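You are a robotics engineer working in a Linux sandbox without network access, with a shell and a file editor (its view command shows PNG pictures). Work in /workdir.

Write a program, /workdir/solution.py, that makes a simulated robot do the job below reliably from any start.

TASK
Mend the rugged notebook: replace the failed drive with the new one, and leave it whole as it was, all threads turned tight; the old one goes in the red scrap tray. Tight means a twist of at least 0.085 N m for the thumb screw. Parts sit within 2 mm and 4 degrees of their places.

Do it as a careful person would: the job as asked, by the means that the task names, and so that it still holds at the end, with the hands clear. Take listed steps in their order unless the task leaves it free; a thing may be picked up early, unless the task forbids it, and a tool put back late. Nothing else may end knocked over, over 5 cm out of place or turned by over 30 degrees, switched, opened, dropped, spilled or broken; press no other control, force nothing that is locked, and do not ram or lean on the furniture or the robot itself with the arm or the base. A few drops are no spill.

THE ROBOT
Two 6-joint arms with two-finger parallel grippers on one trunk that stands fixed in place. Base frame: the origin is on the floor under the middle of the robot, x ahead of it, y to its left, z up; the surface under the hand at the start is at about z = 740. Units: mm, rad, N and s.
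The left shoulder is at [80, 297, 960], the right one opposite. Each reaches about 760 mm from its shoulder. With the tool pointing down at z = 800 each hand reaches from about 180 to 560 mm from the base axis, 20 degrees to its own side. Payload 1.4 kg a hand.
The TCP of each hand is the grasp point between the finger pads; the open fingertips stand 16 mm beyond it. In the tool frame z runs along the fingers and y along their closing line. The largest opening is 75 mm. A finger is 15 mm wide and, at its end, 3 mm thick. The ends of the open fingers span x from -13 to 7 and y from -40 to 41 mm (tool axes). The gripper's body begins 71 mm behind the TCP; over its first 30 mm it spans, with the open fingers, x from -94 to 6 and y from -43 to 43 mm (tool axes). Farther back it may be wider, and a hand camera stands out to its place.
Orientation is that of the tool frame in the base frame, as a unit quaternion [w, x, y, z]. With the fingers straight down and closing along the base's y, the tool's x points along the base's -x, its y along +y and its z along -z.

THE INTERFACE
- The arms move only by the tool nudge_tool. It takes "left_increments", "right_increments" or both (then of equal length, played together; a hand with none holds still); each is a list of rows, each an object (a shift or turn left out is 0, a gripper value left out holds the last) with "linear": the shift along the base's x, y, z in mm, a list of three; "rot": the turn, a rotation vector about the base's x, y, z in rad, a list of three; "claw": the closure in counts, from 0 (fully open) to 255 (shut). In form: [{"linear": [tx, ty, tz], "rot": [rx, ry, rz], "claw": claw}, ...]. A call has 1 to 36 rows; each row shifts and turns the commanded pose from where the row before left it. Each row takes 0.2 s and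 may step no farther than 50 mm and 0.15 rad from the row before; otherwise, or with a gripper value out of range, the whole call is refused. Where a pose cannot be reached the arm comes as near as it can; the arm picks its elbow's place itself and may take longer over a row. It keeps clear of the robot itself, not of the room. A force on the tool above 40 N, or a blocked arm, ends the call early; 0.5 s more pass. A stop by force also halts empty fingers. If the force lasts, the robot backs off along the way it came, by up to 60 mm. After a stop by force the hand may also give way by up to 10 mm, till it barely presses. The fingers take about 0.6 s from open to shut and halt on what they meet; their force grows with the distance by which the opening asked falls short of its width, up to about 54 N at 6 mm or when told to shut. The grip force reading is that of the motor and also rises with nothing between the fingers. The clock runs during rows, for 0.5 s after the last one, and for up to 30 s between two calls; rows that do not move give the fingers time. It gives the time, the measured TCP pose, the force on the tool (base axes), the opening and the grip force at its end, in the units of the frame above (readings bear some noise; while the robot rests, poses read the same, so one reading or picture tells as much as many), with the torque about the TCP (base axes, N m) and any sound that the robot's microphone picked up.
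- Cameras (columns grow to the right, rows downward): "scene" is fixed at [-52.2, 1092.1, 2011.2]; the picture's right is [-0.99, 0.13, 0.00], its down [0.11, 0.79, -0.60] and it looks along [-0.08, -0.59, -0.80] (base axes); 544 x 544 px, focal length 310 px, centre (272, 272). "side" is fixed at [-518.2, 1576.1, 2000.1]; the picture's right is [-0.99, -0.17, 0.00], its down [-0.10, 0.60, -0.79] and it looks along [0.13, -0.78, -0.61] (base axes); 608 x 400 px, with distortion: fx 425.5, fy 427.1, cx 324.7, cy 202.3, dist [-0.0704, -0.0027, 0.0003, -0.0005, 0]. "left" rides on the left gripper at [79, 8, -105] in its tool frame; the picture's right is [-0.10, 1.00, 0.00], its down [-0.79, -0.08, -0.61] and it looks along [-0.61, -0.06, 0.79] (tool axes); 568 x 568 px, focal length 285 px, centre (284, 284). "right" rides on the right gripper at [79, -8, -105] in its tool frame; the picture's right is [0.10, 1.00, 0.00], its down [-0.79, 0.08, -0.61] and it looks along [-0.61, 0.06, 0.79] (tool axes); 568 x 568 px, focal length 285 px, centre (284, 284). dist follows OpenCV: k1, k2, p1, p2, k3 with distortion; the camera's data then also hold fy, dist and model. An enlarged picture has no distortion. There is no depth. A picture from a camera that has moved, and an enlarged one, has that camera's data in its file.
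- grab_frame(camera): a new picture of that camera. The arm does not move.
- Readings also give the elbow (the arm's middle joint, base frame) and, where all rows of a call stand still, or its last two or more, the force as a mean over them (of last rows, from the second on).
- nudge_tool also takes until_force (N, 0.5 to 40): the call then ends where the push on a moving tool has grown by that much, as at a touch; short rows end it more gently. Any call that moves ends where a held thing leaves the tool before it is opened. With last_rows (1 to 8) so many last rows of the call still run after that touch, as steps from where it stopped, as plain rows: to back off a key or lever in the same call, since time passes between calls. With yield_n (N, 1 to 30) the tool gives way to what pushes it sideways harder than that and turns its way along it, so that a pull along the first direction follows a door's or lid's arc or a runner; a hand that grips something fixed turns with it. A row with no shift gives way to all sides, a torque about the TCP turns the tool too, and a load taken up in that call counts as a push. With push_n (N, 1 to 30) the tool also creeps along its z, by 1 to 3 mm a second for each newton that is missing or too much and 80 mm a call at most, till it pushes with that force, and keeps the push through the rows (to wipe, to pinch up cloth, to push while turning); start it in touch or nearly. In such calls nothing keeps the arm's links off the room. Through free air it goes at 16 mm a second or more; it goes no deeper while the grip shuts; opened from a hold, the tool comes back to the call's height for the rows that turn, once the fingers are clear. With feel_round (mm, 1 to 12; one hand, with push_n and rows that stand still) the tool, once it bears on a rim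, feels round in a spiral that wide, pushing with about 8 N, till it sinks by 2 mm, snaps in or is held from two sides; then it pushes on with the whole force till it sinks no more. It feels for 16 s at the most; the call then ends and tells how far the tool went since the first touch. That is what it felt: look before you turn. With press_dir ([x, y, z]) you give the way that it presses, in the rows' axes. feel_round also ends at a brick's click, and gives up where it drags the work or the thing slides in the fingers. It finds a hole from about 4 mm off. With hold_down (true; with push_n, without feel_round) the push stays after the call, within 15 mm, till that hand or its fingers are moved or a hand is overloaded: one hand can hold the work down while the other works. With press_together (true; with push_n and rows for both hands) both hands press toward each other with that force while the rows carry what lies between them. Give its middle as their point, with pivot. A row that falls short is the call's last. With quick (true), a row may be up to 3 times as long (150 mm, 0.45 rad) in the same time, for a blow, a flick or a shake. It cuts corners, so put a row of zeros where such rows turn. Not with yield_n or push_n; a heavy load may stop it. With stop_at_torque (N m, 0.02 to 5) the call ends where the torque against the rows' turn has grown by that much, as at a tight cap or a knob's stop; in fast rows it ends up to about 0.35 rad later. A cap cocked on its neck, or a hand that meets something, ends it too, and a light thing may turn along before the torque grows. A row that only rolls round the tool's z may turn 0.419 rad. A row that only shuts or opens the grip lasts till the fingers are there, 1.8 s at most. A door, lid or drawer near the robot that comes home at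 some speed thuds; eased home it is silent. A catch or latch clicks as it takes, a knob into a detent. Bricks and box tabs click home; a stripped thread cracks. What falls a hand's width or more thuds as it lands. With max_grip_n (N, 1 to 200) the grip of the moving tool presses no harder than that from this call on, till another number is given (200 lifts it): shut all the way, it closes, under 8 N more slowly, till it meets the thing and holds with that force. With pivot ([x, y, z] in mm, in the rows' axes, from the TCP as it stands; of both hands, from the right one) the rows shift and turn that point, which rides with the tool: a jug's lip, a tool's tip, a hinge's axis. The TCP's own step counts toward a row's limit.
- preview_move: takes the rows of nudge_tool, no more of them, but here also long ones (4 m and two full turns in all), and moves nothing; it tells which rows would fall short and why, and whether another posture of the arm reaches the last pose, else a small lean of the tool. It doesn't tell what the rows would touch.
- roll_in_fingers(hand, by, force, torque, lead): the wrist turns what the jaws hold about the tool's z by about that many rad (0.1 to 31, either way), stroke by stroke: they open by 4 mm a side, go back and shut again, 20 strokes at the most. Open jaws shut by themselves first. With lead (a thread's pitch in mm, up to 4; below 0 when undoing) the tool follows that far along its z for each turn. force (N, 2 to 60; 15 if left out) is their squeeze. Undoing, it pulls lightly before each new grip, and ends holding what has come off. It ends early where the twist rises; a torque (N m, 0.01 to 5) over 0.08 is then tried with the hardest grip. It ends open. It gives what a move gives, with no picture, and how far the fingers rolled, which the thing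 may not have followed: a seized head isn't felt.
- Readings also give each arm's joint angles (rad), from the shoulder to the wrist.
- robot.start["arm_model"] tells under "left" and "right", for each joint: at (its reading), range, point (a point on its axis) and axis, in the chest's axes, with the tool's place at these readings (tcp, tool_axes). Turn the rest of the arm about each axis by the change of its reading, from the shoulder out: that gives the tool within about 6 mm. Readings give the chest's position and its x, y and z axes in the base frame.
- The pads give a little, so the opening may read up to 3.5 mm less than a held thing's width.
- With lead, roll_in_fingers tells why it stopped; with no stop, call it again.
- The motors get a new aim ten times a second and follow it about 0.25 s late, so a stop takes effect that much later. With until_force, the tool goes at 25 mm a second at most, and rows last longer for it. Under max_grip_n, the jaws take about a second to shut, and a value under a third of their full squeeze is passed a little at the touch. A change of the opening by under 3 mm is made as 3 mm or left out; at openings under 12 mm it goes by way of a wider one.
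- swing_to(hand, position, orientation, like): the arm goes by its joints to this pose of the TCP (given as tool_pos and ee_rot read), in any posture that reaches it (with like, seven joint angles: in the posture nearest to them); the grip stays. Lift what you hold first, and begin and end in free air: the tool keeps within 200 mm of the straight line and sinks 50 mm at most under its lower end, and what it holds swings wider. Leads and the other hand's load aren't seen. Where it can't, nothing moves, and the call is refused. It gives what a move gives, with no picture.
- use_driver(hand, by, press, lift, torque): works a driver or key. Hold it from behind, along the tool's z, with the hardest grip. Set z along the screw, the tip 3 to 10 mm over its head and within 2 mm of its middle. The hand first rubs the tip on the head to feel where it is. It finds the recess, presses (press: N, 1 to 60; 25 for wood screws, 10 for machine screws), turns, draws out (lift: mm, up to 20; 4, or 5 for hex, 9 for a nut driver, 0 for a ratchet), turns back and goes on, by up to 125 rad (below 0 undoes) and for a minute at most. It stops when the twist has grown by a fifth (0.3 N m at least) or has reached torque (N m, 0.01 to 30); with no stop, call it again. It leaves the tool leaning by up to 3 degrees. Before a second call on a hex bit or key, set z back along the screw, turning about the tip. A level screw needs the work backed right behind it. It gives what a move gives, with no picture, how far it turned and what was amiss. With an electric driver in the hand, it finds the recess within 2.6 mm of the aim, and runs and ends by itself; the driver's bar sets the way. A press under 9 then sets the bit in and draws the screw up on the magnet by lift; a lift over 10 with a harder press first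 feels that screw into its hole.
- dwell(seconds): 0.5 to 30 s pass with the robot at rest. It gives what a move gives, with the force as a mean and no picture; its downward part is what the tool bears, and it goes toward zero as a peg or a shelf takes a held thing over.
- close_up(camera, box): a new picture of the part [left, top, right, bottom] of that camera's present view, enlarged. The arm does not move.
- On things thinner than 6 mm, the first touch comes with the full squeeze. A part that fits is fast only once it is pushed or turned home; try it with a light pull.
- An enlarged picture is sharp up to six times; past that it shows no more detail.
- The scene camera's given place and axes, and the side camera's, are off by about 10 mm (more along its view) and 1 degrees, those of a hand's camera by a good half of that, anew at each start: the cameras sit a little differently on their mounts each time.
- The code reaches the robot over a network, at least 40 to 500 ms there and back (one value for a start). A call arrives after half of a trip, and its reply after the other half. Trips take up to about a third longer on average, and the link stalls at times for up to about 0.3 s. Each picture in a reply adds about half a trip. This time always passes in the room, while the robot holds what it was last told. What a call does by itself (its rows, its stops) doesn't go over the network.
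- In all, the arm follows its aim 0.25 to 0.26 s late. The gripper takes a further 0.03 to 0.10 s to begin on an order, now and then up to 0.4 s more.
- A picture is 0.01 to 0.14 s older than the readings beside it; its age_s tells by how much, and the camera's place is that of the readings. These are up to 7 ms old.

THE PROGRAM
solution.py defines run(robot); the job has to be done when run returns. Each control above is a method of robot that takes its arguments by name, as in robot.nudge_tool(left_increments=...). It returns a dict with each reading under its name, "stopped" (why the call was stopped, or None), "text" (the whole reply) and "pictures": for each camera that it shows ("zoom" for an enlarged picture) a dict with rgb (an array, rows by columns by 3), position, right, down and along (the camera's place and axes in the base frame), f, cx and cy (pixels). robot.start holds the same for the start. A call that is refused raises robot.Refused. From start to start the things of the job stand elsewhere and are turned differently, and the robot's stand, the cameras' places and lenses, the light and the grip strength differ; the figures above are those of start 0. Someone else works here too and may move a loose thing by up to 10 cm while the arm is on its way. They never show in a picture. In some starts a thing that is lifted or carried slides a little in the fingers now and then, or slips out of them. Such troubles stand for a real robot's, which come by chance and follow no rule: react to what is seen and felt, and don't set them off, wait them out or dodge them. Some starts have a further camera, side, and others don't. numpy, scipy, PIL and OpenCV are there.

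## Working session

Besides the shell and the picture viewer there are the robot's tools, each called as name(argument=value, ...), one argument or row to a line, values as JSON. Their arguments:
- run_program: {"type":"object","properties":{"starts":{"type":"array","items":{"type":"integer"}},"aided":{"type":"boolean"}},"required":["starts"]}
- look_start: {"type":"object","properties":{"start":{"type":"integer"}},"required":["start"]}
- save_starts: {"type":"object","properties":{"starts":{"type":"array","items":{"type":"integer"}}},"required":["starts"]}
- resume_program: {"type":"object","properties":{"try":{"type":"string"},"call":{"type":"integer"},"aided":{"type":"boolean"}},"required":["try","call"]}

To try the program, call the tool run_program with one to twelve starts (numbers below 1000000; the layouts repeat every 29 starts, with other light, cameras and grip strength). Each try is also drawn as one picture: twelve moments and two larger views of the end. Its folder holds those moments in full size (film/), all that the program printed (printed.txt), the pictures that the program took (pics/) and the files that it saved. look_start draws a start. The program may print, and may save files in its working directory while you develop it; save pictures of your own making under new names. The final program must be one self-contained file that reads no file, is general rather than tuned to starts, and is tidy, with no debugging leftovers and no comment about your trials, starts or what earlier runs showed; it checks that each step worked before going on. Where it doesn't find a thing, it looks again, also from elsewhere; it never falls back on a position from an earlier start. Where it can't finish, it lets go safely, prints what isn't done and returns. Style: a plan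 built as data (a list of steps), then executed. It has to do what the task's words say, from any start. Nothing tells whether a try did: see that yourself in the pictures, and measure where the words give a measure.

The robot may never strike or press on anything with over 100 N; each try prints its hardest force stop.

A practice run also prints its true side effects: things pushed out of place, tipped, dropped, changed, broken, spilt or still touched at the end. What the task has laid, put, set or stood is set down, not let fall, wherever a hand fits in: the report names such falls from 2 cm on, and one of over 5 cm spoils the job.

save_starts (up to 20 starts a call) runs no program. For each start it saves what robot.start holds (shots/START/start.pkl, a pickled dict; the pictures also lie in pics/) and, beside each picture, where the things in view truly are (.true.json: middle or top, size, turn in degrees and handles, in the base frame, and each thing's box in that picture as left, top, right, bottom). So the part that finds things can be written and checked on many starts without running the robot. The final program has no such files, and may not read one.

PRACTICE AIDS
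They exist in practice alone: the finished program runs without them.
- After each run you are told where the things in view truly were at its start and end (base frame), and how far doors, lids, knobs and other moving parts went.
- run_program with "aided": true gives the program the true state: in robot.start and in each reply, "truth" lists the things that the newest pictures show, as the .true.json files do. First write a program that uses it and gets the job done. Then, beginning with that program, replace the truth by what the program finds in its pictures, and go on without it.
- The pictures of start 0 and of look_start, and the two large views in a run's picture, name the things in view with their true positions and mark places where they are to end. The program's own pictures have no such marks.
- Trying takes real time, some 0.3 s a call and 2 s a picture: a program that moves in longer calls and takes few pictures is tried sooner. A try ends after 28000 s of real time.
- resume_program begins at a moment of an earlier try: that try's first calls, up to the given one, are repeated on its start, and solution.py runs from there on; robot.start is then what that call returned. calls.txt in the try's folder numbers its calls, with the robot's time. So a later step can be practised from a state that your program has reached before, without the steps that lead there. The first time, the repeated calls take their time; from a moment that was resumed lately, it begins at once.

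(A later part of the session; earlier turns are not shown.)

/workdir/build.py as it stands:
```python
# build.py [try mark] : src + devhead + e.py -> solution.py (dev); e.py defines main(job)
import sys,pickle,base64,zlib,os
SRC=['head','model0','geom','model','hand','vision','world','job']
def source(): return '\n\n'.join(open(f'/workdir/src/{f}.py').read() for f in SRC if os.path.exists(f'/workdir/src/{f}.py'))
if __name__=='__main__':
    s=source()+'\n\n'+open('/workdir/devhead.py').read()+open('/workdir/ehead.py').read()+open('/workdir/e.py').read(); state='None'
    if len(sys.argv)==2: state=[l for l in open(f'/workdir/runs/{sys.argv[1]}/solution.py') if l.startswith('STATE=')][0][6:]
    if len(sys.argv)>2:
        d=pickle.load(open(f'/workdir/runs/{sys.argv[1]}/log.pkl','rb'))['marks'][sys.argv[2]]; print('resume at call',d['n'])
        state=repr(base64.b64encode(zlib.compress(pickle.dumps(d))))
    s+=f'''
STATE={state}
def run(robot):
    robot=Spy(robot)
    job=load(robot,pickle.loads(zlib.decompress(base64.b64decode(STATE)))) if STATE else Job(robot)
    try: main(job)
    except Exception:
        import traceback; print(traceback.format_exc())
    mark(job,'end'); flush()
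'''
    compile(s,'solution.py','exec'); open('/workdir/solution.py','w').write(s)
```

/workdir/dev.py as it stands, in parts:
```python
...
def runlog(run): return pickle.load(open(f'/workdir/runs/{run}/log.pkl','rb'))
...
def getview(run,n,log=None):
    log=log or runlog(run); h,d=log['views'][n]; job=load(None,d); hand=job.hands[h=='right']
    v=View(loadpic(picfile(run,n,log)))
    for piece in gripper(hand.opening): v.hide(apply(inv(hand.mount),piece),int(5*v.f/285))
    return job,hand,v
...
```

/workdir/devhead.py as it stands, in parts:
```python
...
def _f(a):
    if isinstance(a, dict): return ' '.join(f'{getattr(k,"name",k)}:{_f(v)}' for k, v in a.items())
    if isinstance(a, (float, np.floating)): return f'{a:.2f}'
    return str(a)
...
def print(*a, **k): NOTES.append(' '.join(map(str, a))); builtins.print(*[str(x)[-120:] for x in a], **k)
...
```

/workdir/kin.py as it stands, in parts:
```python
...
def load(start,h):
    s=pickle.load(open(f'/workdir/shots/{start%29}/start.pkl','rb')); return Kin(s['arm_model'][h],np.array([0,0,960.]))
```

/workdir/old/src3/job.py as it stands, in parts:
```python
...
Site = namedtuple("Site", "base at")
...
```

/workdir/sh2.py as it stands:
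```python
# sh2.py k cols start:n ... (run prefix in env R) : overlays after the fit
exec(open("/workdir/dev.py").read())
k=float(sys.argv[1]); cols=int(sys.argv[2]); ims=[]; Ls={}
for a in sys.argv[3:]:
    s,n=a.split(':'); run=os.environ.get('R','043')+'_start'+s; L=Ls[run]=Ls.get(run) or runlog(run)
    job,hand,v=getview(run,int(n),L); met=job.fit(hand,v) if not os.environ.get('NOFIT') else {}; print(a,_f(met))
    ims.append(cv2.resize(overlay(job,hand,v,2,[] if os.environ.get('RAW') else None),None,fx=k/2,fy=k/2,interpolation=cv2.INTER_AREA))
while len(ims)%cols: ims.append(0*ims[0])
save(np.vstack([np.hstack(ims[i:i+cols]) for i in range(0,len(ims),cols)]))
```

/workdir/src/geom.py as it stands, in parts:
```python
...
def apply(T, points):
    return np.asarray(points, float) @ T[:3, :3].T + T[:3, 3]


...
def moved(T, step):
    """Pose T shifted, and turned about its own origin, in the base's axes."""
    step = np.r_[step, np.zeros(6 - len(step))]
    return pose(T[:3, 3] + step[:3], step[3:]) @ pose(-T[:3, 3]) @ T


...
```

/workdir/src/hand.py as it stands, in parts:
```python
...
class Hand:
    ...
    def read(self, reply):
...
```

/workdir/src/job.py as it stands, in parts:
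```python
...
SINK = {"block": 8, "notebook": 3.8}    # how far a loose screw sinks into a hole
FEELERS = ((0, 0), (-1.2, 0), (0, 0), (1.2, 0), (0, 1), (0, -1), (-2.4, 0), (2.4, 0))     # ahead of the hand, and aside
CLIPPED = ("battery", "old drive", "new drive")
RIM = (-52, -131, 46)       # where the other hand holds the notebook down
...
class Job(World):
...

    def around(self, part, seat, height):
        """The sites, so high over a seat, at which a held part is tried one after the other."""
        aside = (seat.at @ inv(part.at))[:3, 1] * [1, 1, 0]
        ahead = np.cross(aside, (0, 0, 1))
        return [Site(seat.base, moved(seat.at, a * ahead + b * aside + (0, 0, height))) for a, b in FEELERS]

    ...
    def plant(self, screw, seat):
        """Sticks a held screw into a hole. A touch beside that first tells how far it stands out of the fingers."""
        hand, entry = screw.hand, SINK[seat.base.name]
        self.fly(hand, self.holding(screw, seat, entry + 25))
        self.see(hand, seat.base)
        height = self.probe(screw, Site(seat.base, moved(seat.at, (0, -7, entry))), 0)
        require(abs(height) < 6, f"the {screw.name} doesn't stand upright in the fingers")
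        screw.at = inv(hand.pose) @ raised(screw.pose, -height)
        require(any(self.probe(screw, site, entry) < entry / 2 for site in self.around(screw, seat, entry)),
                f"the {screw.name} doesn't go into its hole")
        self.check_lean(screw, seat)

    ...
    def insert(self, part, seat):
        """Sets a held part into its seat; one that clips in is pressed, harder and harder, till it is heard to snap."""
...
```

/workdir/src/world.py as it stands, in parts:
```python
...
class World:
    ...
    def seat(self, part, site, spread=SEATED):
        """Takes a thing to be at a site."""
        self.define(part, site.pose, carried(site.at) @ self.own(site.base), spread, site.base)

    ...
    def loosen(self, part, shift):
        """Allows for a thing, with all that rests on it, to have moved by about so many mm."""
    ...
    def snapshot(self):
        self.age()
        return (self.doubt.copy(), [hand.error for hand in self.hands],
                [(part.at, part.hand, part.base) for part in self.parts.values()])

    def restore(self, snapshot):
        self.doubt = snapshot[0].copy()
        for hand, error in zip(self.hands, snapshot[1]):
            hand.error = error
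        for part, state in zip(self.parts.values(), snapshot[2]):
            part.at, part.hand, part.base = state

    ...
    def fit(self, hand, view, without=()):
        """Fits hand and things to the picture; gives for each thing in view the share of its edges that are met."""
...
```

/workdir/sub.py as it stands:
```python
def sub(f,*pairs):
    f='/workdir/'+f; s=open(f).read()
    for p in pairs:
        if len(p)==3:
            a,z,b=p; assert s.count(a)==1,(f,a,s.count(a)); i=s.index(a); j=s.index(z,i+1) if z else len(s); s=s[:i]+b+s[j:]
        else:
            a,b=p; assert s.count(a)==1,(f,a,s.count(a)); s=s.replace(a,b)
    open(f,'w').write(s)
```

```bash
cd /workdir && awk '/^\[846\]/{f=1} f{print} /stroke/{if(f)exit}' runs/060_start1014/notes.txt | grep -v "look" | cut -c1-150 | head -40; python - <<'E'
exec(open("/workdir/dev.py").read())
L=runlog('060_start1014')
for n,k,kw,r in L['log']:
    if k=='grab_frame' and 662<n<880:
        job=load(None,L['views'][n][1]); s=job.parts['left screw']; est=apply(s.pose,(0,0,-0.3)); nb=job.notebook.at
        est=apply(inv(nb),est)+[485,115,740]
        t=[(x['centre'],x['tilt']) for x in r.get('truth',[]) if 'centre' in x and x['name']=='thumb screw' and norm(np.array(x['centre'])-est)<15]
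        print(n,est,t)
E
cat plants.py
```

```text
[846]   offset [ 2.76  0.58  3.61 -0.22 -0.67  0.07] 3.72
[852]   align 0.49 [ 0.24  0.21 -0.08  0.35 -0.34 -0.08]
[855]   offset [ 0.86  0.07 -0.59  0.4   0.33 -0.14] -0.51
[860]   offset [-0.12 -0.78  0.01  0.   -0.   -0.21] 0.01
[860] stroke 0.35 1.20 -1.60
663 [ 460.44 -110.95  755.69] [([461.0, -111.0, 756.0], 0)]
665 [ 460.4  -110.57  755.75] [([461.0, -111.0, 756.0], 0)]
671 [ 460.39 -110.58  755.79] [([461.0, -111.0, 756.0], 0)]
678 [562.72 201.12 821.38] [([564.0, 201.0, 823.0], 1)]
680 [561.2  195.71 797.72] [([563.0, 196.0, 799.0], 1)]
685 [561.96 195.13 793.4 ] [([565.0, 195.0, 795.0], 1)]
687 [561.51 202.62 797.87] [([563.0, 203.0, 797.0], 2)]
692 [562.37 203.01 798.49] [([566.0, 203.0, 798.0], 1)]
695 [564.03 202.34 793.79] [([567.0, 203.0, 794.0], 0)]
697 [561.91 202.96 800.53] [([563.0, 203.0, 799.0], 1)]
699 [562.09 202.61 800.53] [([565.0, 203.0, 800.0], 1)]
702 [561.7  202.43 793.98] [([566.0, 203.0, 794.0], 1)]
704 [562.54 203.19 798.76] [([564.0, 203.0, 798.0], 2)]
713 [561.31 202.76 797.32] [([565.0, 203.0, 797.0], 1)]
718 [561.72 202.72 794.13] [([566.0, 203.0, 795.0], 1)]
720 [563.22 202.68 798.7 ] [([565.0, 203.0, 798.0], 2)]
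722 [564.27 202.78 799.41] [([568.0, 203.0, 799.0], 1)]
733 [563.88 202.18 794.14] [([568.0, 203.0, 795.0], 1)]
735 [559.66 204.37 795.82] [([561.0, 204.0, 794.0], 2)]
737 [562.5  203.93 799.89] [([566.0, 204.0, 799.0], 1)]
740 [563.92 203.28 794.57] [([568.0, 203.0, 795.0], 1)]
742 [565.85 201.3  802.97] [([568.0, 201.0, 802.0], 1)]
747 [563.18 201.52 800.29] [([566.0, 202.0, 800.0], 2)]
750 [563.56 201.43 794.24] [([566.0, 202.0, 795.0], 1)]
752 [561.87 201.67 803.  ] [([564.0, 202.0, 802.0], 1)]
756 [561.32 201.86 794.3 ] [([565.0, 202.0, 795.0], 1)]
758 [564.86 203.74 798.91] [([567.0, 204.0, 799.0], 1)]
763 [565.41 202.65 794.1 ] [([569.0, 203.0, 795.0], 1)]
767 [562.14 203.27 821.74] [([564.0, 204.0, 821.0], 1)]
769 [563.44 195.74 801.67] [([566.0, 195.0, 802.0], 1)]
780 [563.59 196.05 794.15] [([566.0, 196.0, 795.0], 1)]
782 [564.06 203.08 802.3 ] [([566.0, 204.0, 802.0], 1)]
785 [562.74 202.75 799.63] [([566.0, 203.0, 799.0], 1)]
788 [563.97 203.1  794.02] [([567.0, 203.0, 794.0], 1)]
790 [562.48 201.51 799.63] [([564.0, 203.0, 799.0], 2)]
791 [561.33 202.24 799.32] [([564.0, 203.0, 799.0], 2)]
794 [562.01 201.97 794.16] [([565.0, 202.0, 795.0], 1)]
796 [561.1  202.32 797.57] [([563.0, 202.0, 797.0], 2)]
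802 [561.86 202.68 793.55] [([565.0, 203.0, 795.0], 1)]
804 [562.81 202.93 798.48] [([564.0, 203.0, 798.0], 2)]
813 [564.61 202.4  799.16] [([568.0, 203.0, 799.0], 1)]
816 [563.44 202.66 799.62] [([567.0, 203.0, 800.0], 2)]
819 [564.27 202.17 794.05] [([568.0, 202.0, 795.0], 1)]
821 [563.22 203.63 798.91] [([565.0, 204.0, 799.0], 2)]
824 [561.76 203.48 793.72] [([565.0, 204.0, 795.0], 2)]
826 [562.31 201.04 799.65] [([564.0, 200.0, 799.0], 2)]
835 [562.2  201.46 799.9 ] [([565.0, 202.0, 800.0], 2)]
846 [563.09 201.74 793.97] [([566.0, 202.0, 795.0], 1)]
848 [560.11 203.57 799.6 ] [([562.0, 204.0, 799.0], 2)]
855 [558.16 202.67 789.74] [([561.0, 203.0, 791.0], 0)]
860 [559.47 202.66 790.5 ] [([561.0, 203.0, 791.0], 0)]
863 [561.  203.  788.8] [([561.0, 203.0, 791.0], 0)]
865 [561.22 202.88 791.16] [([561.0, 203.0, 791.0], 0)]
867 [561.14 202.52 790.71] [([561.0, 203.0, 791.0], 0)]
import sys,re,glob
for d in sorted(sum((glob.glob(f'/workdir/runs/{a}_*') for a in sys.argv[1:]),[])):
    try: t=open(d+'/notes.txt').read()
    except: continue
    out=[]
    for seg in re.split(r'\] route ',t)[1:]:
        h=seg.split('\n')[0]
        if 'screw' not in h: continue
        seg=re.split(r'\] stroke|####',seg)[0]
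        o=[[float(x) for x in re.findall(r'-?\d+\.\d*',m)] for m in re.findall(r'offset \[(.*?)\]',seg)]
        ih=re.findall(r'in hand \[(.*?)\]',seg)
        if len(o)>=3 and ('notebook' in h)==('B' not in __import__('os').environ): out.append(f"{h[0]} ih{float(ih[0].split()[0]):+.1f} h{o[0][2]:+.1f} "+''.join(f'({a[0]:.1f},{a[1]:.1f})' for a in o[1:-1]))
    if out: print(d[-11:],' | '.join(out))
```

```bash
cd /workdir && cat > pf.py <<'E'
exec(open("/workdir/dev.py").read())
run=sys.argv[1]; name=sys.argv[2]; a,b=map(int,sys.argv[3:5])
L=runlog(run)
nbt=[x['centre'] for l in L['log'] for x in l[3].get('truth',[]) if x['name']=='rugged notebook' and 'centre' in x and l[0]<a][-1]
for n,k,kw,r in L['log']:
    if k=='grab_frame' and a<n<b:
        job,hand,v=getview(run,n,L); s=job.parts[name]
        E=lambda: apply(inv(job.notebook.at),apply(s.pose,(0,0,-0.3)))+[*nbt[:2],740]
        e0=E(); sn=job.snapshot(); m=job.fit(hand,v); e1=E(); job.restore(sn); job.loosen(job.notebook,2); m2=job.fit(hand,v); e2=E()
        t=[(x['centre'],x['tilt']) for x in r.get('truth',[]) if 'centre' in x and x['name']=='thumb screw' and norm(np.array(x['centre'])-e0)<15]
        print(n,e0,e1,e2,t,hand.play*1e3,_f({k:v for k,v in m.items()}),_f(m2))
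E
OMP_NUM_THREADS=1 python pf.py 060_start1014 "left screw" 676 760; R=060 python sh2.py 1.4 2 1014:687 1014:692
```

```text
678 [562.72 201.12 821.38] [561.86 200.73 821.88] [560.87 200.75 822.25] [([564.0, 201.0, 823.0], 1)] [ 2.9 -0.4  0.4 -0.4  1.   1. ] notebook:0.80 cover:1.00 notebook:0.58 cover:1.00
680 [561.2  195.71 797.72] [560.91 195.42 798.01] [560.61 195.5  798.12] [([563.0, 196.0, 799.0], 1)] [-2.9 -0.4 -0.4  0.4 -1.  -1. ] notebook:0.84 cover:1.00 notebook:0.83 cover:1.00
685 [561.96 195.13 793.4 ] [562.54 195.14 793.84] [562.42 195.15 793.99] [([565.0, 195.0, 795.0], 1)] [ 2.9 -0.4 -0.4  0.4  1.   1. ] notebook:0.82 cover:1.00 notebook:0.91 cover:1.00
687 [561.51 202.62 797.87] [559.69 202.82 797.69] [559.69 202.78 797.64] [([563.0, 203.0, 797.0], 2)] [ 2.9   0.4   0.4  -0.4   0.93  1.  ] notebook:0.91 cover:0.97 notebook:0.92 cover:0.97
692 [562.37 203.01 798.49] [562.65 202.86 798.7 ] [562.99 202.82 798.56] [([566.0, 203.0, 798.0], 1)] [0.12 0.4  0.06 0.4  1.   0.93] notebook:0.90 cover:0.96 notebook:0.92 cover:0.97
695 [564.03 202.34 793.79] [565.44 202.42 794.2 ] [565.31 202.46 794.31] [([567.0, 203.0, 794.0], 0)] [ 2.9  0.4 -0.4  0.4  1.   1. ] notebook:0.77 cover:0.99 notebook:0.79 cover:1.00
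697 [561.91 202.96 800.53] [560.19 203.04 800.26] [560.26 203.03 800.16] [([563.0, 203.0, 799.0], 1)] [ 1.29  0.4   0.4  -0.4   1.   -1.  ] notebook:0.86 cover:0.95 notebook:0.86 cover:0.96
699 [562.09 202.61 800.53] [562.19 202.52 800.72] [562.98 202.58 800.56] [([565.0, 203.0, 800.0], 1)] [ 0.47 -0.4   0.4   0.4  -0.36 -0.88] notebook:0.80 cover:0.88 notebook:0.89 cover:0.97
702 [561.7  202.43 793.98] [563.25 202.51 794.29] [563.16 202.54 794.41] [([566.0, 203.0, 794.0], 1)] [ 2.34  0.4  -0.4   0.4   1.    1.  ] notebook:0.80 cover:0.97 notebook:0.85 cover:0.97
704 [562.54 203.19 798.76] [560.56 203.28 798.43] [560.64 203.22 798.32] [([564.0, 203.0, 798.0], 2)] [ 2.9   0.4   0.4  -0.4   0.83  0.99] notebook:0.83 cover:0.94 notebook:0.85 cover:0.94
713 [561.31 202.76 797.32] [561.45 202.7  797.25] [561.72 202.73 797.09] [([565.0, 203.0, 797.0], 1)] [ 0.37  0.4  -0.4  -0.4  -0.94  0.93] notebook:0.87 cover:0.95 notebook:0.89 cover:0.97
718 [561.72 202.72 794.13] [563.14 202.5  794.4 ] [563.13 202.54 794.44] [([566.0, 203.0, 795.0], 1)] [ 2.18 -0.4  -0.4   0.4  -1.    0.96] notebook:0.83 cover:0.97 notebook:0.91 cover:0.97
720 [563.22 202.68 798.7 ] [561.77 202.84 798.36] [561.91 202.8  798.2 ] [([565.0, 203.0, 798.0], 2)] [ 2.35  0.4   0.4  -0.4  -1.    0.84] notebook:0.83 cover:0.94 notebook:0.85 cover:0.95
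722 [564.27 202.78 799.41] [564.46 202.72 799.46] [565.03 202.73 799.27] [([568.0, 203.0, 799.0], 1)] [ 2.44 -0.4   0.4   0.4  -1.    1.  ] notebook:0.84 cover:0.90 notebook:0.85 cover:0.97
733 [563.88 202.18 794.14] [565.09 202.47 794.47] [565.14 202.5  794.47] [([568.0, 203.0, 795.0], 1)] [ 1.95  0.4  -0.4   0.4   1.    1.  ] notebook:0.85 cover:0.97 notebook:0.85 cover:0.97
735 [559.66 204.37 795.82] [557.73 204.17 795.4 ] [557.85 204.12 795.23] [([561.0, 204.0, 794.0], 2)] [ 0.98  0.4  -0.4  -0.4  -1.    0.95] notebook:0.82 cover:0.95 notebook:0.82 cover:0.95
737 [562.5  203.93 799.89] [562.7  203.8  799.93] [563.47 203.84 799.69] [([566.0, 204.0, 799.0], 1)] [ 2.9   0.4   0.4   0.4  -0.82 -0.15] notebook:0.82 cover:0.81 notebook:0.86 cover:0.95
740 [563.92 203.28 794.57] [565.34 203.18 794.64] [565.46 203.2  794.59] [([568.0, 203.0, 795.0], 1)] [ 0.12  0.4  -0.4   0.4   1.    1.  ] notebook:0.85 cover:0.98 notebook:0.88 cover:0.98
742 [565.85 201.3  802.97] [565.28 201.22 802.78] [565.37 201.22 802.69] [([568.0, 201.0, 802.0], 1)] [-2.9  0.4  0.4 -0.4 -1.  -1. ] notebook:0.88 cover:0.96 notebook:0.88 cover:0.96
747 [563.18 201.52 800.29] [563.33 201.42 800.31] [563.51 201.4  800.21] [([566.0, 202.0, 800.0], 2)] [-0.19 -0.21  0.4  -0.4   1.    0.97] notebook:0.84 cover:0.95 notebook:0.87 cover:0.97
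750 [563.56 201.43 794.24] [564.06 201.33 794.41] [564.04 201.34 794.44] [([566.0, 202.0, 795.0], 1)] [ 0.84  0.4  -0.4   0.4   1.    1.  ] notebook:0.92 cover:0.96 notebook:0.92 cover:0.96
752 [561.87 201.67 803.  ] [560.88 201.94 802.79] [560.96 201.95 802.7 ] [([564.0, 202.0, 802.0], 1)] [ 1.95  0.4  -0.11 -0.4  -0.73 -1.  ] notebook:0.88 cover:0.95 notebook:0.86 cover:0.96
756 [561.32 201.86 794.3 ] [562.32 201.69 794.44] [562.37 201.7  794.43] [([565.0, 202.0, 795.0], 1)] [ 1.7   0.4  -0.4   0.4  -0.67 -0.96] notebook:0.90 cover:0.97 notebook:0.90 cover:0.97
758 [564.86 203.74 798.91] [564.42 204.18 798.89] [564.4  204.16 798.91] [([567.0, 204.0, 799.0], 1)] [ 2.9  -0.4   0.4  -0.4  -0.94  1.  ] notebook:0.89 cover:0.95 notebook:0.86 cover:0.95
1014:687 notebook:0.91 cover:0.97
1014:692 notebook:0.90 cover:0.96
```

View /tmp/a.png

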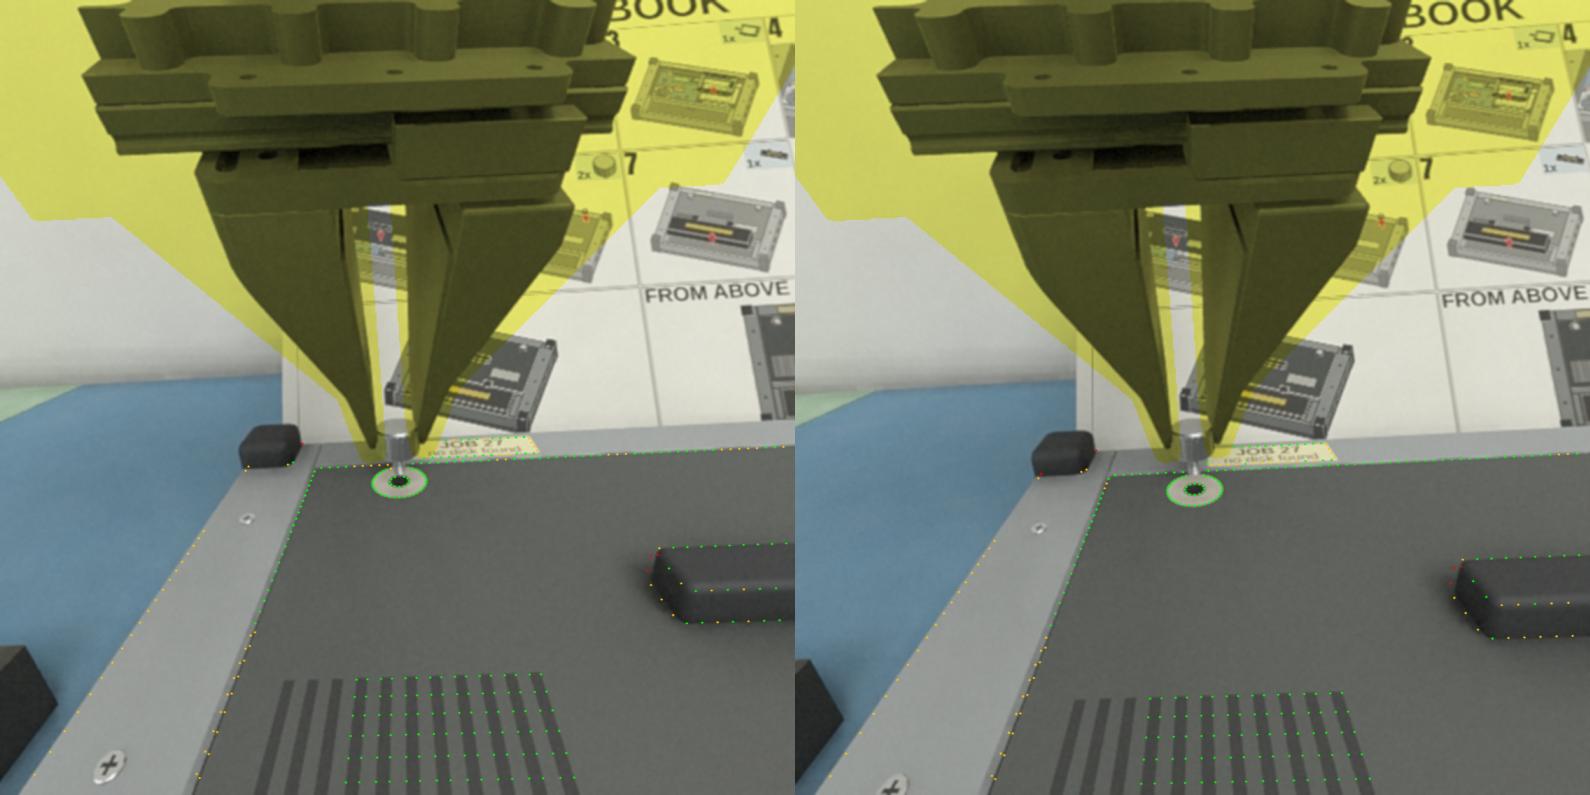

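```bash
cd /workdir && cat > pl3.py <<'E'
import sys,re,glob,numpy as np,collections
np.set_printoptions(precision=2,suppress=True,linewidth=200)
R=[]
for d in sorted(sum((glob.glob(f'/workdir/runs/{a}_*') for a in sys.argv[1:]),[])):
    try: t=open(d+'/notes.txt').read()
    except: continue
    for seg in re.split(r'\] route ',t)[1:]:
        h=seg.split('\n')[0]
        if 'screw' not in h: continue
        seg=re.split(r'\] stroke|####',seg)[0]
        F=lambda key:[[float(x) for x in re.findall(r'-?\d+\.\d*',m)] for m in re.findall(key+r'[ \d.]* \[(.*?)\]',seg)]
        o=F('offset'); ih=F('in hand'); ag=F('at grip'); sh=F('shut')
        if len(o)>=3 and ih: R.append((d[-10:],h[0],'notebook' in h,float(h.split()[4]),ih[0][0],ih[0][2],o[0][0],o[0][2],len(o)-2,o[-2][0],o[-2][1],[round(a[0],1) for a in o[1:-2]]))
for nb in (True,False):
  for s in 'lri':
    r=[x for x in R if x[2]==nb and x[1]==s]; a=np.array([x[3:11] for x in r])
    print(nb,s,len(r),'mean',a.mean(0),'sd',a.std(0),sorted(collections.Counter(a[:,5].astype(int)).items()))
  a=np.array([x[3:11] for x in R if x[2]==nb]); X=np.c_[np.ones(len(a)),a[:,[0,1,2,3,4]]]
  c=np.linalg.lstsq(X,a[:,6],rcond=None)[0]; print(' final x ~ 1,tilt,ihx,ihz,land,h',c,(a[:,6]-X@c).std())
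  c=np.linalg.lstsq(X[:,:2],a[:,3],rcond=None)[0]; print(' land ~ 1,tilt',c)
for x in R:
    if x[8]>2: print(x)
E
python pl3.py 046 047 050 058 060
```

```text
True l 40 mean [ 0.51  0.34  0.59  1.37 -0.46  2.33  0.01  0.14] sd [0.16 1.44 0.67 1.11 0.45 2.77 0.82 0.37] [(np.int64(1), 23), (np.int64(2), 10), (np.int64(4), 2), (np.int64(5), 1), (np.int64(7), 3), (np.int64(16), 1)]
True r 40 mean [ 0.51  0.22  0.47  1.47 -0.71  1.77 -0.17  0.15] sd [0.14 1.47 0.69 1.08 0.74 1.44 0.9  0.41] [(np.int64(1), 24), (np.int64(2), 11), (np.int64(3), 2), (np.int64(5), 1), (np.int64(7), 2)]
True i 40 mean [ 0.48  0.32  0.7   0.98 -0.75  1.2   0.09  0.07] sd [0.15 1.1  0.73 0.66 0.67 0.4  0.72 0.17] [(np.int64(1), 32), (np.int64(2), 8)]
 final x ~ 1,tilt,ihx,ihz,land,h [ 0.14 -0.51 -0.08 -0.03 -0.   -0.2 ] 0.8079786515401713
 land ~ 1,tilt [0.87 0.81]
False l 45 mean [ 0.51 -0.34  0.05  1.78 -0.63  1.13  0.2   0.24] sd [0.17 1.1  0.82 0.98 0.49 0.4  0.72 0.4 ] [(np.int64(1), 40), (np.int64(2), 4), (np.int64(3), 1)]
False r 43 mean [ 0.5  -0.06  0.06  1.49 -0.47  1.07  0.21  0.25] sd [0.14 1.59 1.06 1.06 0.51 0.33 0.76 0.29] [(np.int64(1), 41), (np.int64(2), 1), (np.int64(3), 1)]
False i 41 mean [ 0.47 -0.81 -0.26  1.36 -0.42  1.12  0.14  0.12] sd [0.15 0.85 0.65 1.22 0.51 0.39 0.89 0.34] [(np.int64(1), 37), (np.int64(2), 3), (np.int64(3), 1)]
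 final x ~ 1,tilt,ihx,ihz,land,h [-0.38  0.14 -0.15 -0.25  0.08 -0.57] 0.6983545312885274
 land ~ 1,tilt [0.09 2.95]
('46_start48', 'l', True, 0.55, -0.51, -0.06, 2.15, -0.31, 4, -0.97, 0.16, [2.2, 3.0, 2.1])
('46_start69', 'r', False, 0.35, 1.98, 1.34, 0.8, -0.77, 3, 0.5, -0.04, [1.2, 1.9])
('46_start71', 'l', True, 0.25, 0.54, 0.73, 0.59, 0.54, 4, -1.06, 0.65, [0.9, -0.4, 0.4])
('7_start104', 'l', True, 0.55, 0.36, 0.84, 1.85, -0.45, 5, -1.02, -0.43, [1.8, 3.6, 3.3, 2.4])
('50_start80', 'r', True, 0.35, 0.19, 0.07, 2.04, -0.33, 7, 0.11, 0.18, [2.8, 2.0, 1.9, 0.2, 2.1, 1.3])
('58_start59', 'r', True, 0.35, -0.28, -0.01, 1.17, -0.28, 5, -1.32, -0.83, [0.5, 1.8, 2.2, 1.2])
('58_start65', 'l', True, 0.25, 1.5, 2.35, 0.01, -1.38, 7, 0.15, -0.08, [0.8, 1.1, 0.8, -0.1, 0.2, 1.0])
('58_start66', 'l', True, 0.25, 0.48, 0.66, 1.6, 0.13, 7, 0.36, -0.16, [3.0, 3.2, 2.4, 1.9, 4.4, 2.0])
('58_start87', 'i', False, 0.45, 1.64, -1.4, 2.4, -0.51, 3, 0.09, -0.2, [1.9, 3.9])
('58_start87', 'r', True, 0.55, 3.09, 0.28, 3.61, -1.07, 3, -1.07, 1.17, [3.0, 3.0])
('_start1001', 'r', True, 0.35, -1.22, 0.9, 2.09, -0.71, 7, 2.15, 0.34, [2.0, 3.8, 1.4, 0.6, 1.8, 2.2])
('_start1007', 'l', False, 0.55, 0.49, -1.14, 2.57, -0.05, 3, -0.73, 0.27, [2.4, 5.0])
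('_start1009', 'r', True, 0.35, -0.62, 0.3, 1.2, -0.19, 3, -1.08, 0.16, [2.3, 2.1])
('_start1014', 'l', True, 0.55, 3.0, -0.71, 1.68, -0.46, 16, 0.86, 0.07, [4.5, 3.5, 2.2, 3.0, 4.5, 3.0, 3.8, 2.8, 3.0, 3.7, 3.4, 1.8, 3.1, 2.3, 2.8])
('_start1021', 'l', True, 0.55, 0.24, 0.1, 1.75, -0.08, 7, -0.51, 0.45, [3.7, 3.7, 2.2, 2.4, 2.2, 1.8])
```

```bash
cd /workdir && cat > pl4.py <<'E'
import sys,re,glob,numpy as np,collections
np.set_printoptions(precision=2,suppress=True,linewidth=200)
R=collections.defaultdict(list)
for d in sorted(sum((glob.glob(f'/workdir/runs/{a}_*') for a in sys.argv[1:]),[])):
    try: t=open(d+'/notes.txt').read()
    except: continue
    for seg in re.split(r'\] route ',t)[1:]:
        h=seg.split('\n')[0]
        if 'screw' in h or 'notebook' not in h: continue
        seg=re.split(r'\] stroke|####|== mark',seg)[0]
        F=lambda key:[[float(x) for x in re.findall(r'-?\d+\.\d*',m)] for m in re.findall(key+r'[ \d.]* \[(.*?)\]',seg)]
        o=F('offset')
        if o: R[h.split(' left')[0]].append((d[-10:],o))
for k,r in R.items():
    a=np.array([o[0][:3] for d,o in r]); b=np.array([o[-1][:3] for d,o in r])
    print(k,len(r),'first',a.mean(0),a.std(0),'last',b.mean(0),b.std(0),sorted(collections.Counter(len(o) for d,o in r).items()))
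    for d,o in r:
        if len(o)>3 or np.hypot(*o[-1][:2])>1.6: print('   ',d,' '.join('(%.1f,%.1f,%.1f)'%tuple(x[:3]) for x in o))
E
python pl4.py 046 047 050 058 060
```

```text
new drive 40 first [-0.08 -0.2   1.72] [0.82 0.68 1.38] last [ 0.1  -0.24 -0.1 ] [0.15 0.3  0.05] [(3, 36), (6, 1), (7, 2), (9, 1)]
    47_start53 (3.9,-0.6,4.3) (3.9,-0.7,3.4) (0.1,0.5,4.1) (0.4,0.4,3.9) (0.5,-0.1,2.7) (-0.3,-1.4,-0.1) (0.1,-0.5,-0.2)
    8_start129 (-1.4,0.4,3.8) (-1.2,0.2,3.5) (1.5,0.6,3.9) (1.5,0.4,3.6) (-0.2,0.4,3.6) (-0.2,0.2,2.9) (-0.5,-1.2,0.4) (-0.2,-1.6,0.0) (0.1,-0.4,-0.2)
    58_start74 (0.3,0.4,4.0) (0.4,0.1,3.3) (0.5,0.2,4.0) (0.7,0.1,3.1) (0.8,-0.5,3.6) (-0.2,-1.1,-0.1) (0.1,-0.6,-0.1)
    _start1006 (-0.3,0.3,3.7) (-0.3,0.2,3.4) (-0.6,1.9,4.8) (-0.2,-0.9,0.5) (0.2,-0.9,-0.0) (0.0,-0.4,-0.2)
caddy 40 first [-0.14  0.32  4.34] [0.81 0.79 2.03] last [-0.28 -0.12  0.01] [0.41 0.39 0.03] [(3, 32), (4, 4), (5, 3), (7, 1)]
    47_start31 (0.1,1.9,4.9) (1.2,3.0,3.0) (-0.2,0.2,6.5) (-0.1,-0.5,-0.7) (-0.8,-0.5,-0.0)
    47_start45 (2.7,-1.4,9.3) (-0.4,-0.5,4.5) (-0.3,-0.5,0.0) (-0.7,-0.5,-0.0)
    47_start47 (-0.5,2.4,4.8) (-0.6,2.5,3.9) (-0.8,2.0,6.0) (1.4,4.0,2.4) (-0.8,0.5,1.7) (-0.6,0.7,-0.0) (-0.6,0.5,0.0)
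    47_start49 (2.3,-0.8,9.5) (-0.0,0.7,5.1) (-0.1,-0.6,-0.5) (-0.7,-0.7,-0.1)
    8_start129 (1.9,-0.8,9.5) (-0.5,-0.5,4.6) (-0.7,0.6,-0.2) (0.2,-0.0,0.0)
    58_start60 (-0.2,1.9,4.9) (1.2,3.1,2.5) (-0.7,0.8,8.0) (-0.3,0.3,-0.3) (-0.9,0.2,0.1)
    58_start91 (1.8,-0.9,9.6) (-0.8,-0.1,6.2) (-0.8,0.6,0.1) (-0.9,0.4,-0.0)
    _start1010 (-0.1,-1.7,5.3) (0.4,-1.9,4.7) (-0.4,0.5,5.5) (-0.4,0.3,-0.5) (-0.9,0.2,0.0)
cover 42 first [-0.62  0.57  0.39] [0.89 0.57 0.81] last [-0.37  0.56  0.11] [1.02 0.4  0.09] [(3, 42)]
    58_start91 (1.2,0.5,2.2) (2.9,0.2,0.9) (3.7,0.3,0.3)
    _start1001 (-1.3,-0.4,0.2) (0.2,1.4,0.2) (0.9,1.5,0.3)
    _start1014 (2.5,-1.0,2.0) (2.3,-0.7,1.6) (3.3,-0.3,0.3)
battery 40 first [-0.39  0.06 13.19] [0.35 0.33 0.75] last [-0.05 -0.05  0.3 ] [0.12 0.32 1.03] [(2, 2), (3, 38)]
```

```bash
cd /workdir && python - <<'E'
exec(open("/workdir/dev.py").read())
L=runlog('060_start1010')
for n,k,kw,r in L['log']:
    if 311<n<324: print(n,k,len(kw.get('left_increments',[])),{a:b for a,b in kw.items() if 'incr' not in a},r.get('left_tool_pos'),r.get('left_contact_force'),r.get('left_mean force'),r.get('left_torque'),r.get('left_opening'),r.get('left_joint angles'),r.get('time_s'))
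print([l for l in L['log'] if l[0]==320][0][3]['text'][:500])
L=runlog('060_start1012')
for n,k,kw,r in L['log']:
    if 598<n<604: print(n,k,len(kw.get('left_increments',[])),{a:b for a,b in kw.items() if 'incr' not in a},r.get('left_tool_pos'),r.get('left_contact_force'),r.get('left_opening'),r.get('time_s'))
    if k=='grab_frame' and 590<n<625: print(n,[(x['name'],x['centre'],x['yaw']) for x in r['truth'] if x['name'] in('service cover','clip-in battery') and 'centre' in x])
E
```

```text
312 nudge_tool 3 {} [509.5, 121.5, 810.6] [-2.5, 1.1, 0.0] [-3.4, 1.36, -0.38] [0.04, -0.03, 0.03] 49.9 [0.372, 0.974, 0.0, 1.042, 1.122, 1.295, -1.515] 845.4
313 nudge_tool 8 {} [510.4, 119.0, 789.8] [0.4, 0.4, 1.8] None [-0.06, 0.02, 0.01] 42.0 [0.38, 0.993, 0.0, 1.091, 1.04, 1.306, -1.511] 847.9
314 nudge_tool 17 {'max_grip_n': 200, 'quick': False} [512.1, 118.9, 790.5] [-5.7, 2.3, 0.7] None [-0.15, -0.15, -0.06] 12.2 [0.386, 0.906, 0.0, 1.265, 0.702, 1.656, 0.279] 852.5
315 nudge_tool 10 {'quick': True} [511.6, 123.7, 791.8] [-4.7, 1.0, -0.7] None [0.03, -0.06, 0.05] 26.4 [0.37, 0.977, 0.0, 1.114, 1.028, 1.307, -1.518] 856.1
316 nudge_tool 14 {'max_grip_n': 22, 'quick': True} [508.7, 116.9, 791.6] [-3.9, 3.2, 1.8] None [-0.05, -0.06, -0.02] 12.7 [0.387, 0.988, 0.0, 1.096, 1.04, 1.831, 1.492] 860.6
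317 nudge_tool 14 {'quick': True} [512.3, 123.2, 790.9] [-6.8, 2.3, 0.0] None [0.03, -0.09, 0.04] 25.9 [0.372, 0.984, 0.0, 1.105, 1.028, 1.307, -1.51] 865.0
318 nudge_tool 14 {'max_grip_n': 22, 'quick': True} [508.7, 117.8, 790.7] [-7.6, 4.9, 3.1] None [-0.14, -0.07, -0.09] 12.7 [0.389, 0.991, 0.0, 1.093, 1.042, 1.838, 1.496] 869.9
319 nudge_tool 14 {'quick': True} [510.9, 122.3, 790.2] [-4.7, 1.6, 0.4] None [0.02, -0.02, 0.03] 26.6 [0.374, 0.983, 0.0, 1.11, 1.028, 1.307, -1.515] 873.9
320 nudge_tool 14 {'max_grip_n': 22, 'quick': True} [512.0, 121.3, 791.2] [0.0, 0.5, -0.6] None [-0.05, -0.02, 0.0] 14.6 [0.375, 0.981, 0.0, 1.11, 1.025, 1.309, -1.513] 875.4
321 nudge_tool 2 {} [512.1, 121.8, 791.1] [1.8, 0.0, -0.7] [1.82, -0.79, -0.01] [0.02, 0.01, 0.02] 14.6 [0.374, 0.981, 0.0, 1.11, 1.025, 1.309, -1.515] 876.8
322 nudge_tool 1 {} [512.3, 122.3, 791.2] [1.8, -0.8, -0.1] None [-0.01, 0.02, 0.03] 14.6 [0.374, 0.981, 0.0, 1.11, 1.025, 1.309, -1.515] 877.9
323 nudge_tool 3 {'max_grip_n': 200} [510.8, 123.1, 791.2] [-2.9, 0.8, -0.4] [-2.61, 1.01, -0.11] [0.02, -0.03, 0.01] 27.6 [0.372, 0.981, 0.0, 1.11, 1.031, 1.309, -1.515] 879.7
time_s: 875.4
left_tool_pos: [512.0, 121.3, 791.2]
left_ee_rot: [0.082, 0.804, 0.58, -0.103]
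left_contact_force: [0.0, 0.5, -0.6]
left_torque: [-0.05, -0.02, 0.0]
left_opening: 14.6
left_grasp_force: 0.1
left_joint angles: [0.375, 0.981, 0.0, 1.11, 1.025, 1.309, -1.513]
left_elbow: [283.1, 212.1, 1106.9]
right_tool_pos: [309.6, -417.1, 978.5]
right_ee_rot: [0.095, 0.041, 0.994, 0.029]
right_contact_force: [-0.3, 0.9, -0.2]
right_torque: [-0.01, 0.03, 0.01]
right_opening: 0.0
right_grasp_force: 3
591 [('service cover', [379.0, 508.0, 746.0], 0.0), ('clip-in battery', [352.0, 388.0, 754.0], 0.0)]
593 [('service cover', [379.0, 508.0, 746.0], 0.0), ('clip-in battery', [352.0, 388.0, 754.0], 0.0)]
595 [('service cover', [379.0, 508.0, 746.0], 0.0), ('clip-in battery', [352.0, 388.0, 754.0], 0.0)]
597 [('service cover', [379.0, 508.0, 746.0], 0.0), ('clip-in battery', [352.0, 388.0, 754.0], 0.0)]
599 grab_frame 0 {'camera': 'left'} None None None None
599 [('service cover', [379.0, 508.0, 746.0], 0.0), ('clip-in battery', [352.0, 388.0, 754.0], 0.0)]
600 nudge_tool 10 {} [377.8, 502.0, 758.0] [-0.2, 1.5, 2.2] 23.8 1421.6
601 nudge_tool 3 {} [386.3, 511.7, 768.4] [0.0, 0.8, 2.2] 23.8 1422.8
602 nudge_tool 3 {'max_grip_n': 200} [383.6, 509.7, 767.2] [-0.4, 0.3, 2.0] 0.0 1424.2
603 nudge_tool 2 {} [383.6, 509.7, 767.2] [-0.4, 0.3, 1.9] 0.0 1425.3
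610 [('service cover', [415.0, 547.0, 746.0], -30.0), ('clip-in battery', [352.0, 388.0, 754.0], 0.0)]
614 [('service cover', [415.0, 547.0, 746.0], -30.0), ('clip-in battery', [352.0, 388.0, 754.0], 0.0)]
616 [('service cover', [415.0, 547.0, 746.0], -30.0), ('clip-in battery', [352.0, 388.0, 754.0], 0.0)]
618 [('service cover', [415.0, 547.0, 746.0], -30.0), ('clip-in battery', [352.0, 388.0, 754.0], 0.0)]
622 [('service cover', [415.0, 547.0, 747.0], -30.0), ('clip-in battery', [352.0, 388.0, 754.0], 0.0)]
```

```bash
cd /workdir && cat > /tmp/ed.py <<'E'
import sys; sys.path.insert(0,'/workdir')
from sub import sub
sub('src/job.py',
("FEELERS = ((0, 0), (-1.2, 0), (0, 0), (1.2, 0), (0, 1), (0, -1), (-2.4, 0), (2.4, 0))     # ahead of the hand, and aside\n",
"""FEELERS = ((0, 0), (-1.2, 0), (1.2, 0), (0, 0), (-2.4, 0),      # where a seat is felt for: ahead of the hand, and aside
           (0, 1), (0, -1), (2.4, 0), (-3.6, 0), (3.6, 0))
SKID = 0.8      # how far ahead a screw's tip slides as it comes to bear
"""),
('''    def around(self, part, seat, height):
''','''    def around(self, part, seat, height, short=0.0):
'''),
("        return [Site(seat.base, moved(seat.at, a * ahead + b * aside + (0, 0, height))) for a, b in FEELERS]",
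 "        return [Site(seat.base, moved(seat.at, (a - short) * ahead + b * aside + (0, 0, height))) for a, b in FEELERS]"),
("self.around(screw, seat, entry))","self.around(screw, seat, entry, SKID))"))
E
python /tmp/ed.py; python build.py; cat src/main.txt src/doc.txt
```

```text
def run(robot):
    job, steps = Job(robot), list(PLAN)
    while steps and job.attempt(*steps[0][1:]):
        steps.pop(0)
    if not job.attempt(Job.finish):
        steps.append(("let go and take the hands clear",))
    print("Not done: " + "; ".join(step[0] for step in steps) if steps else "The notebook is mended.")
"""Replaces the failed drive of the rugged notebook.

PLAN, at the end, lists the steps. The arms' readings are some millimetres and degrees off, so every step is guided
by the hand cameras: models of the things are fitted to each picture, and one filter keeps track both of where the
things lie and of how far the readings are off. A step that fails its checks is tried anew after a fresh look.
"""
```

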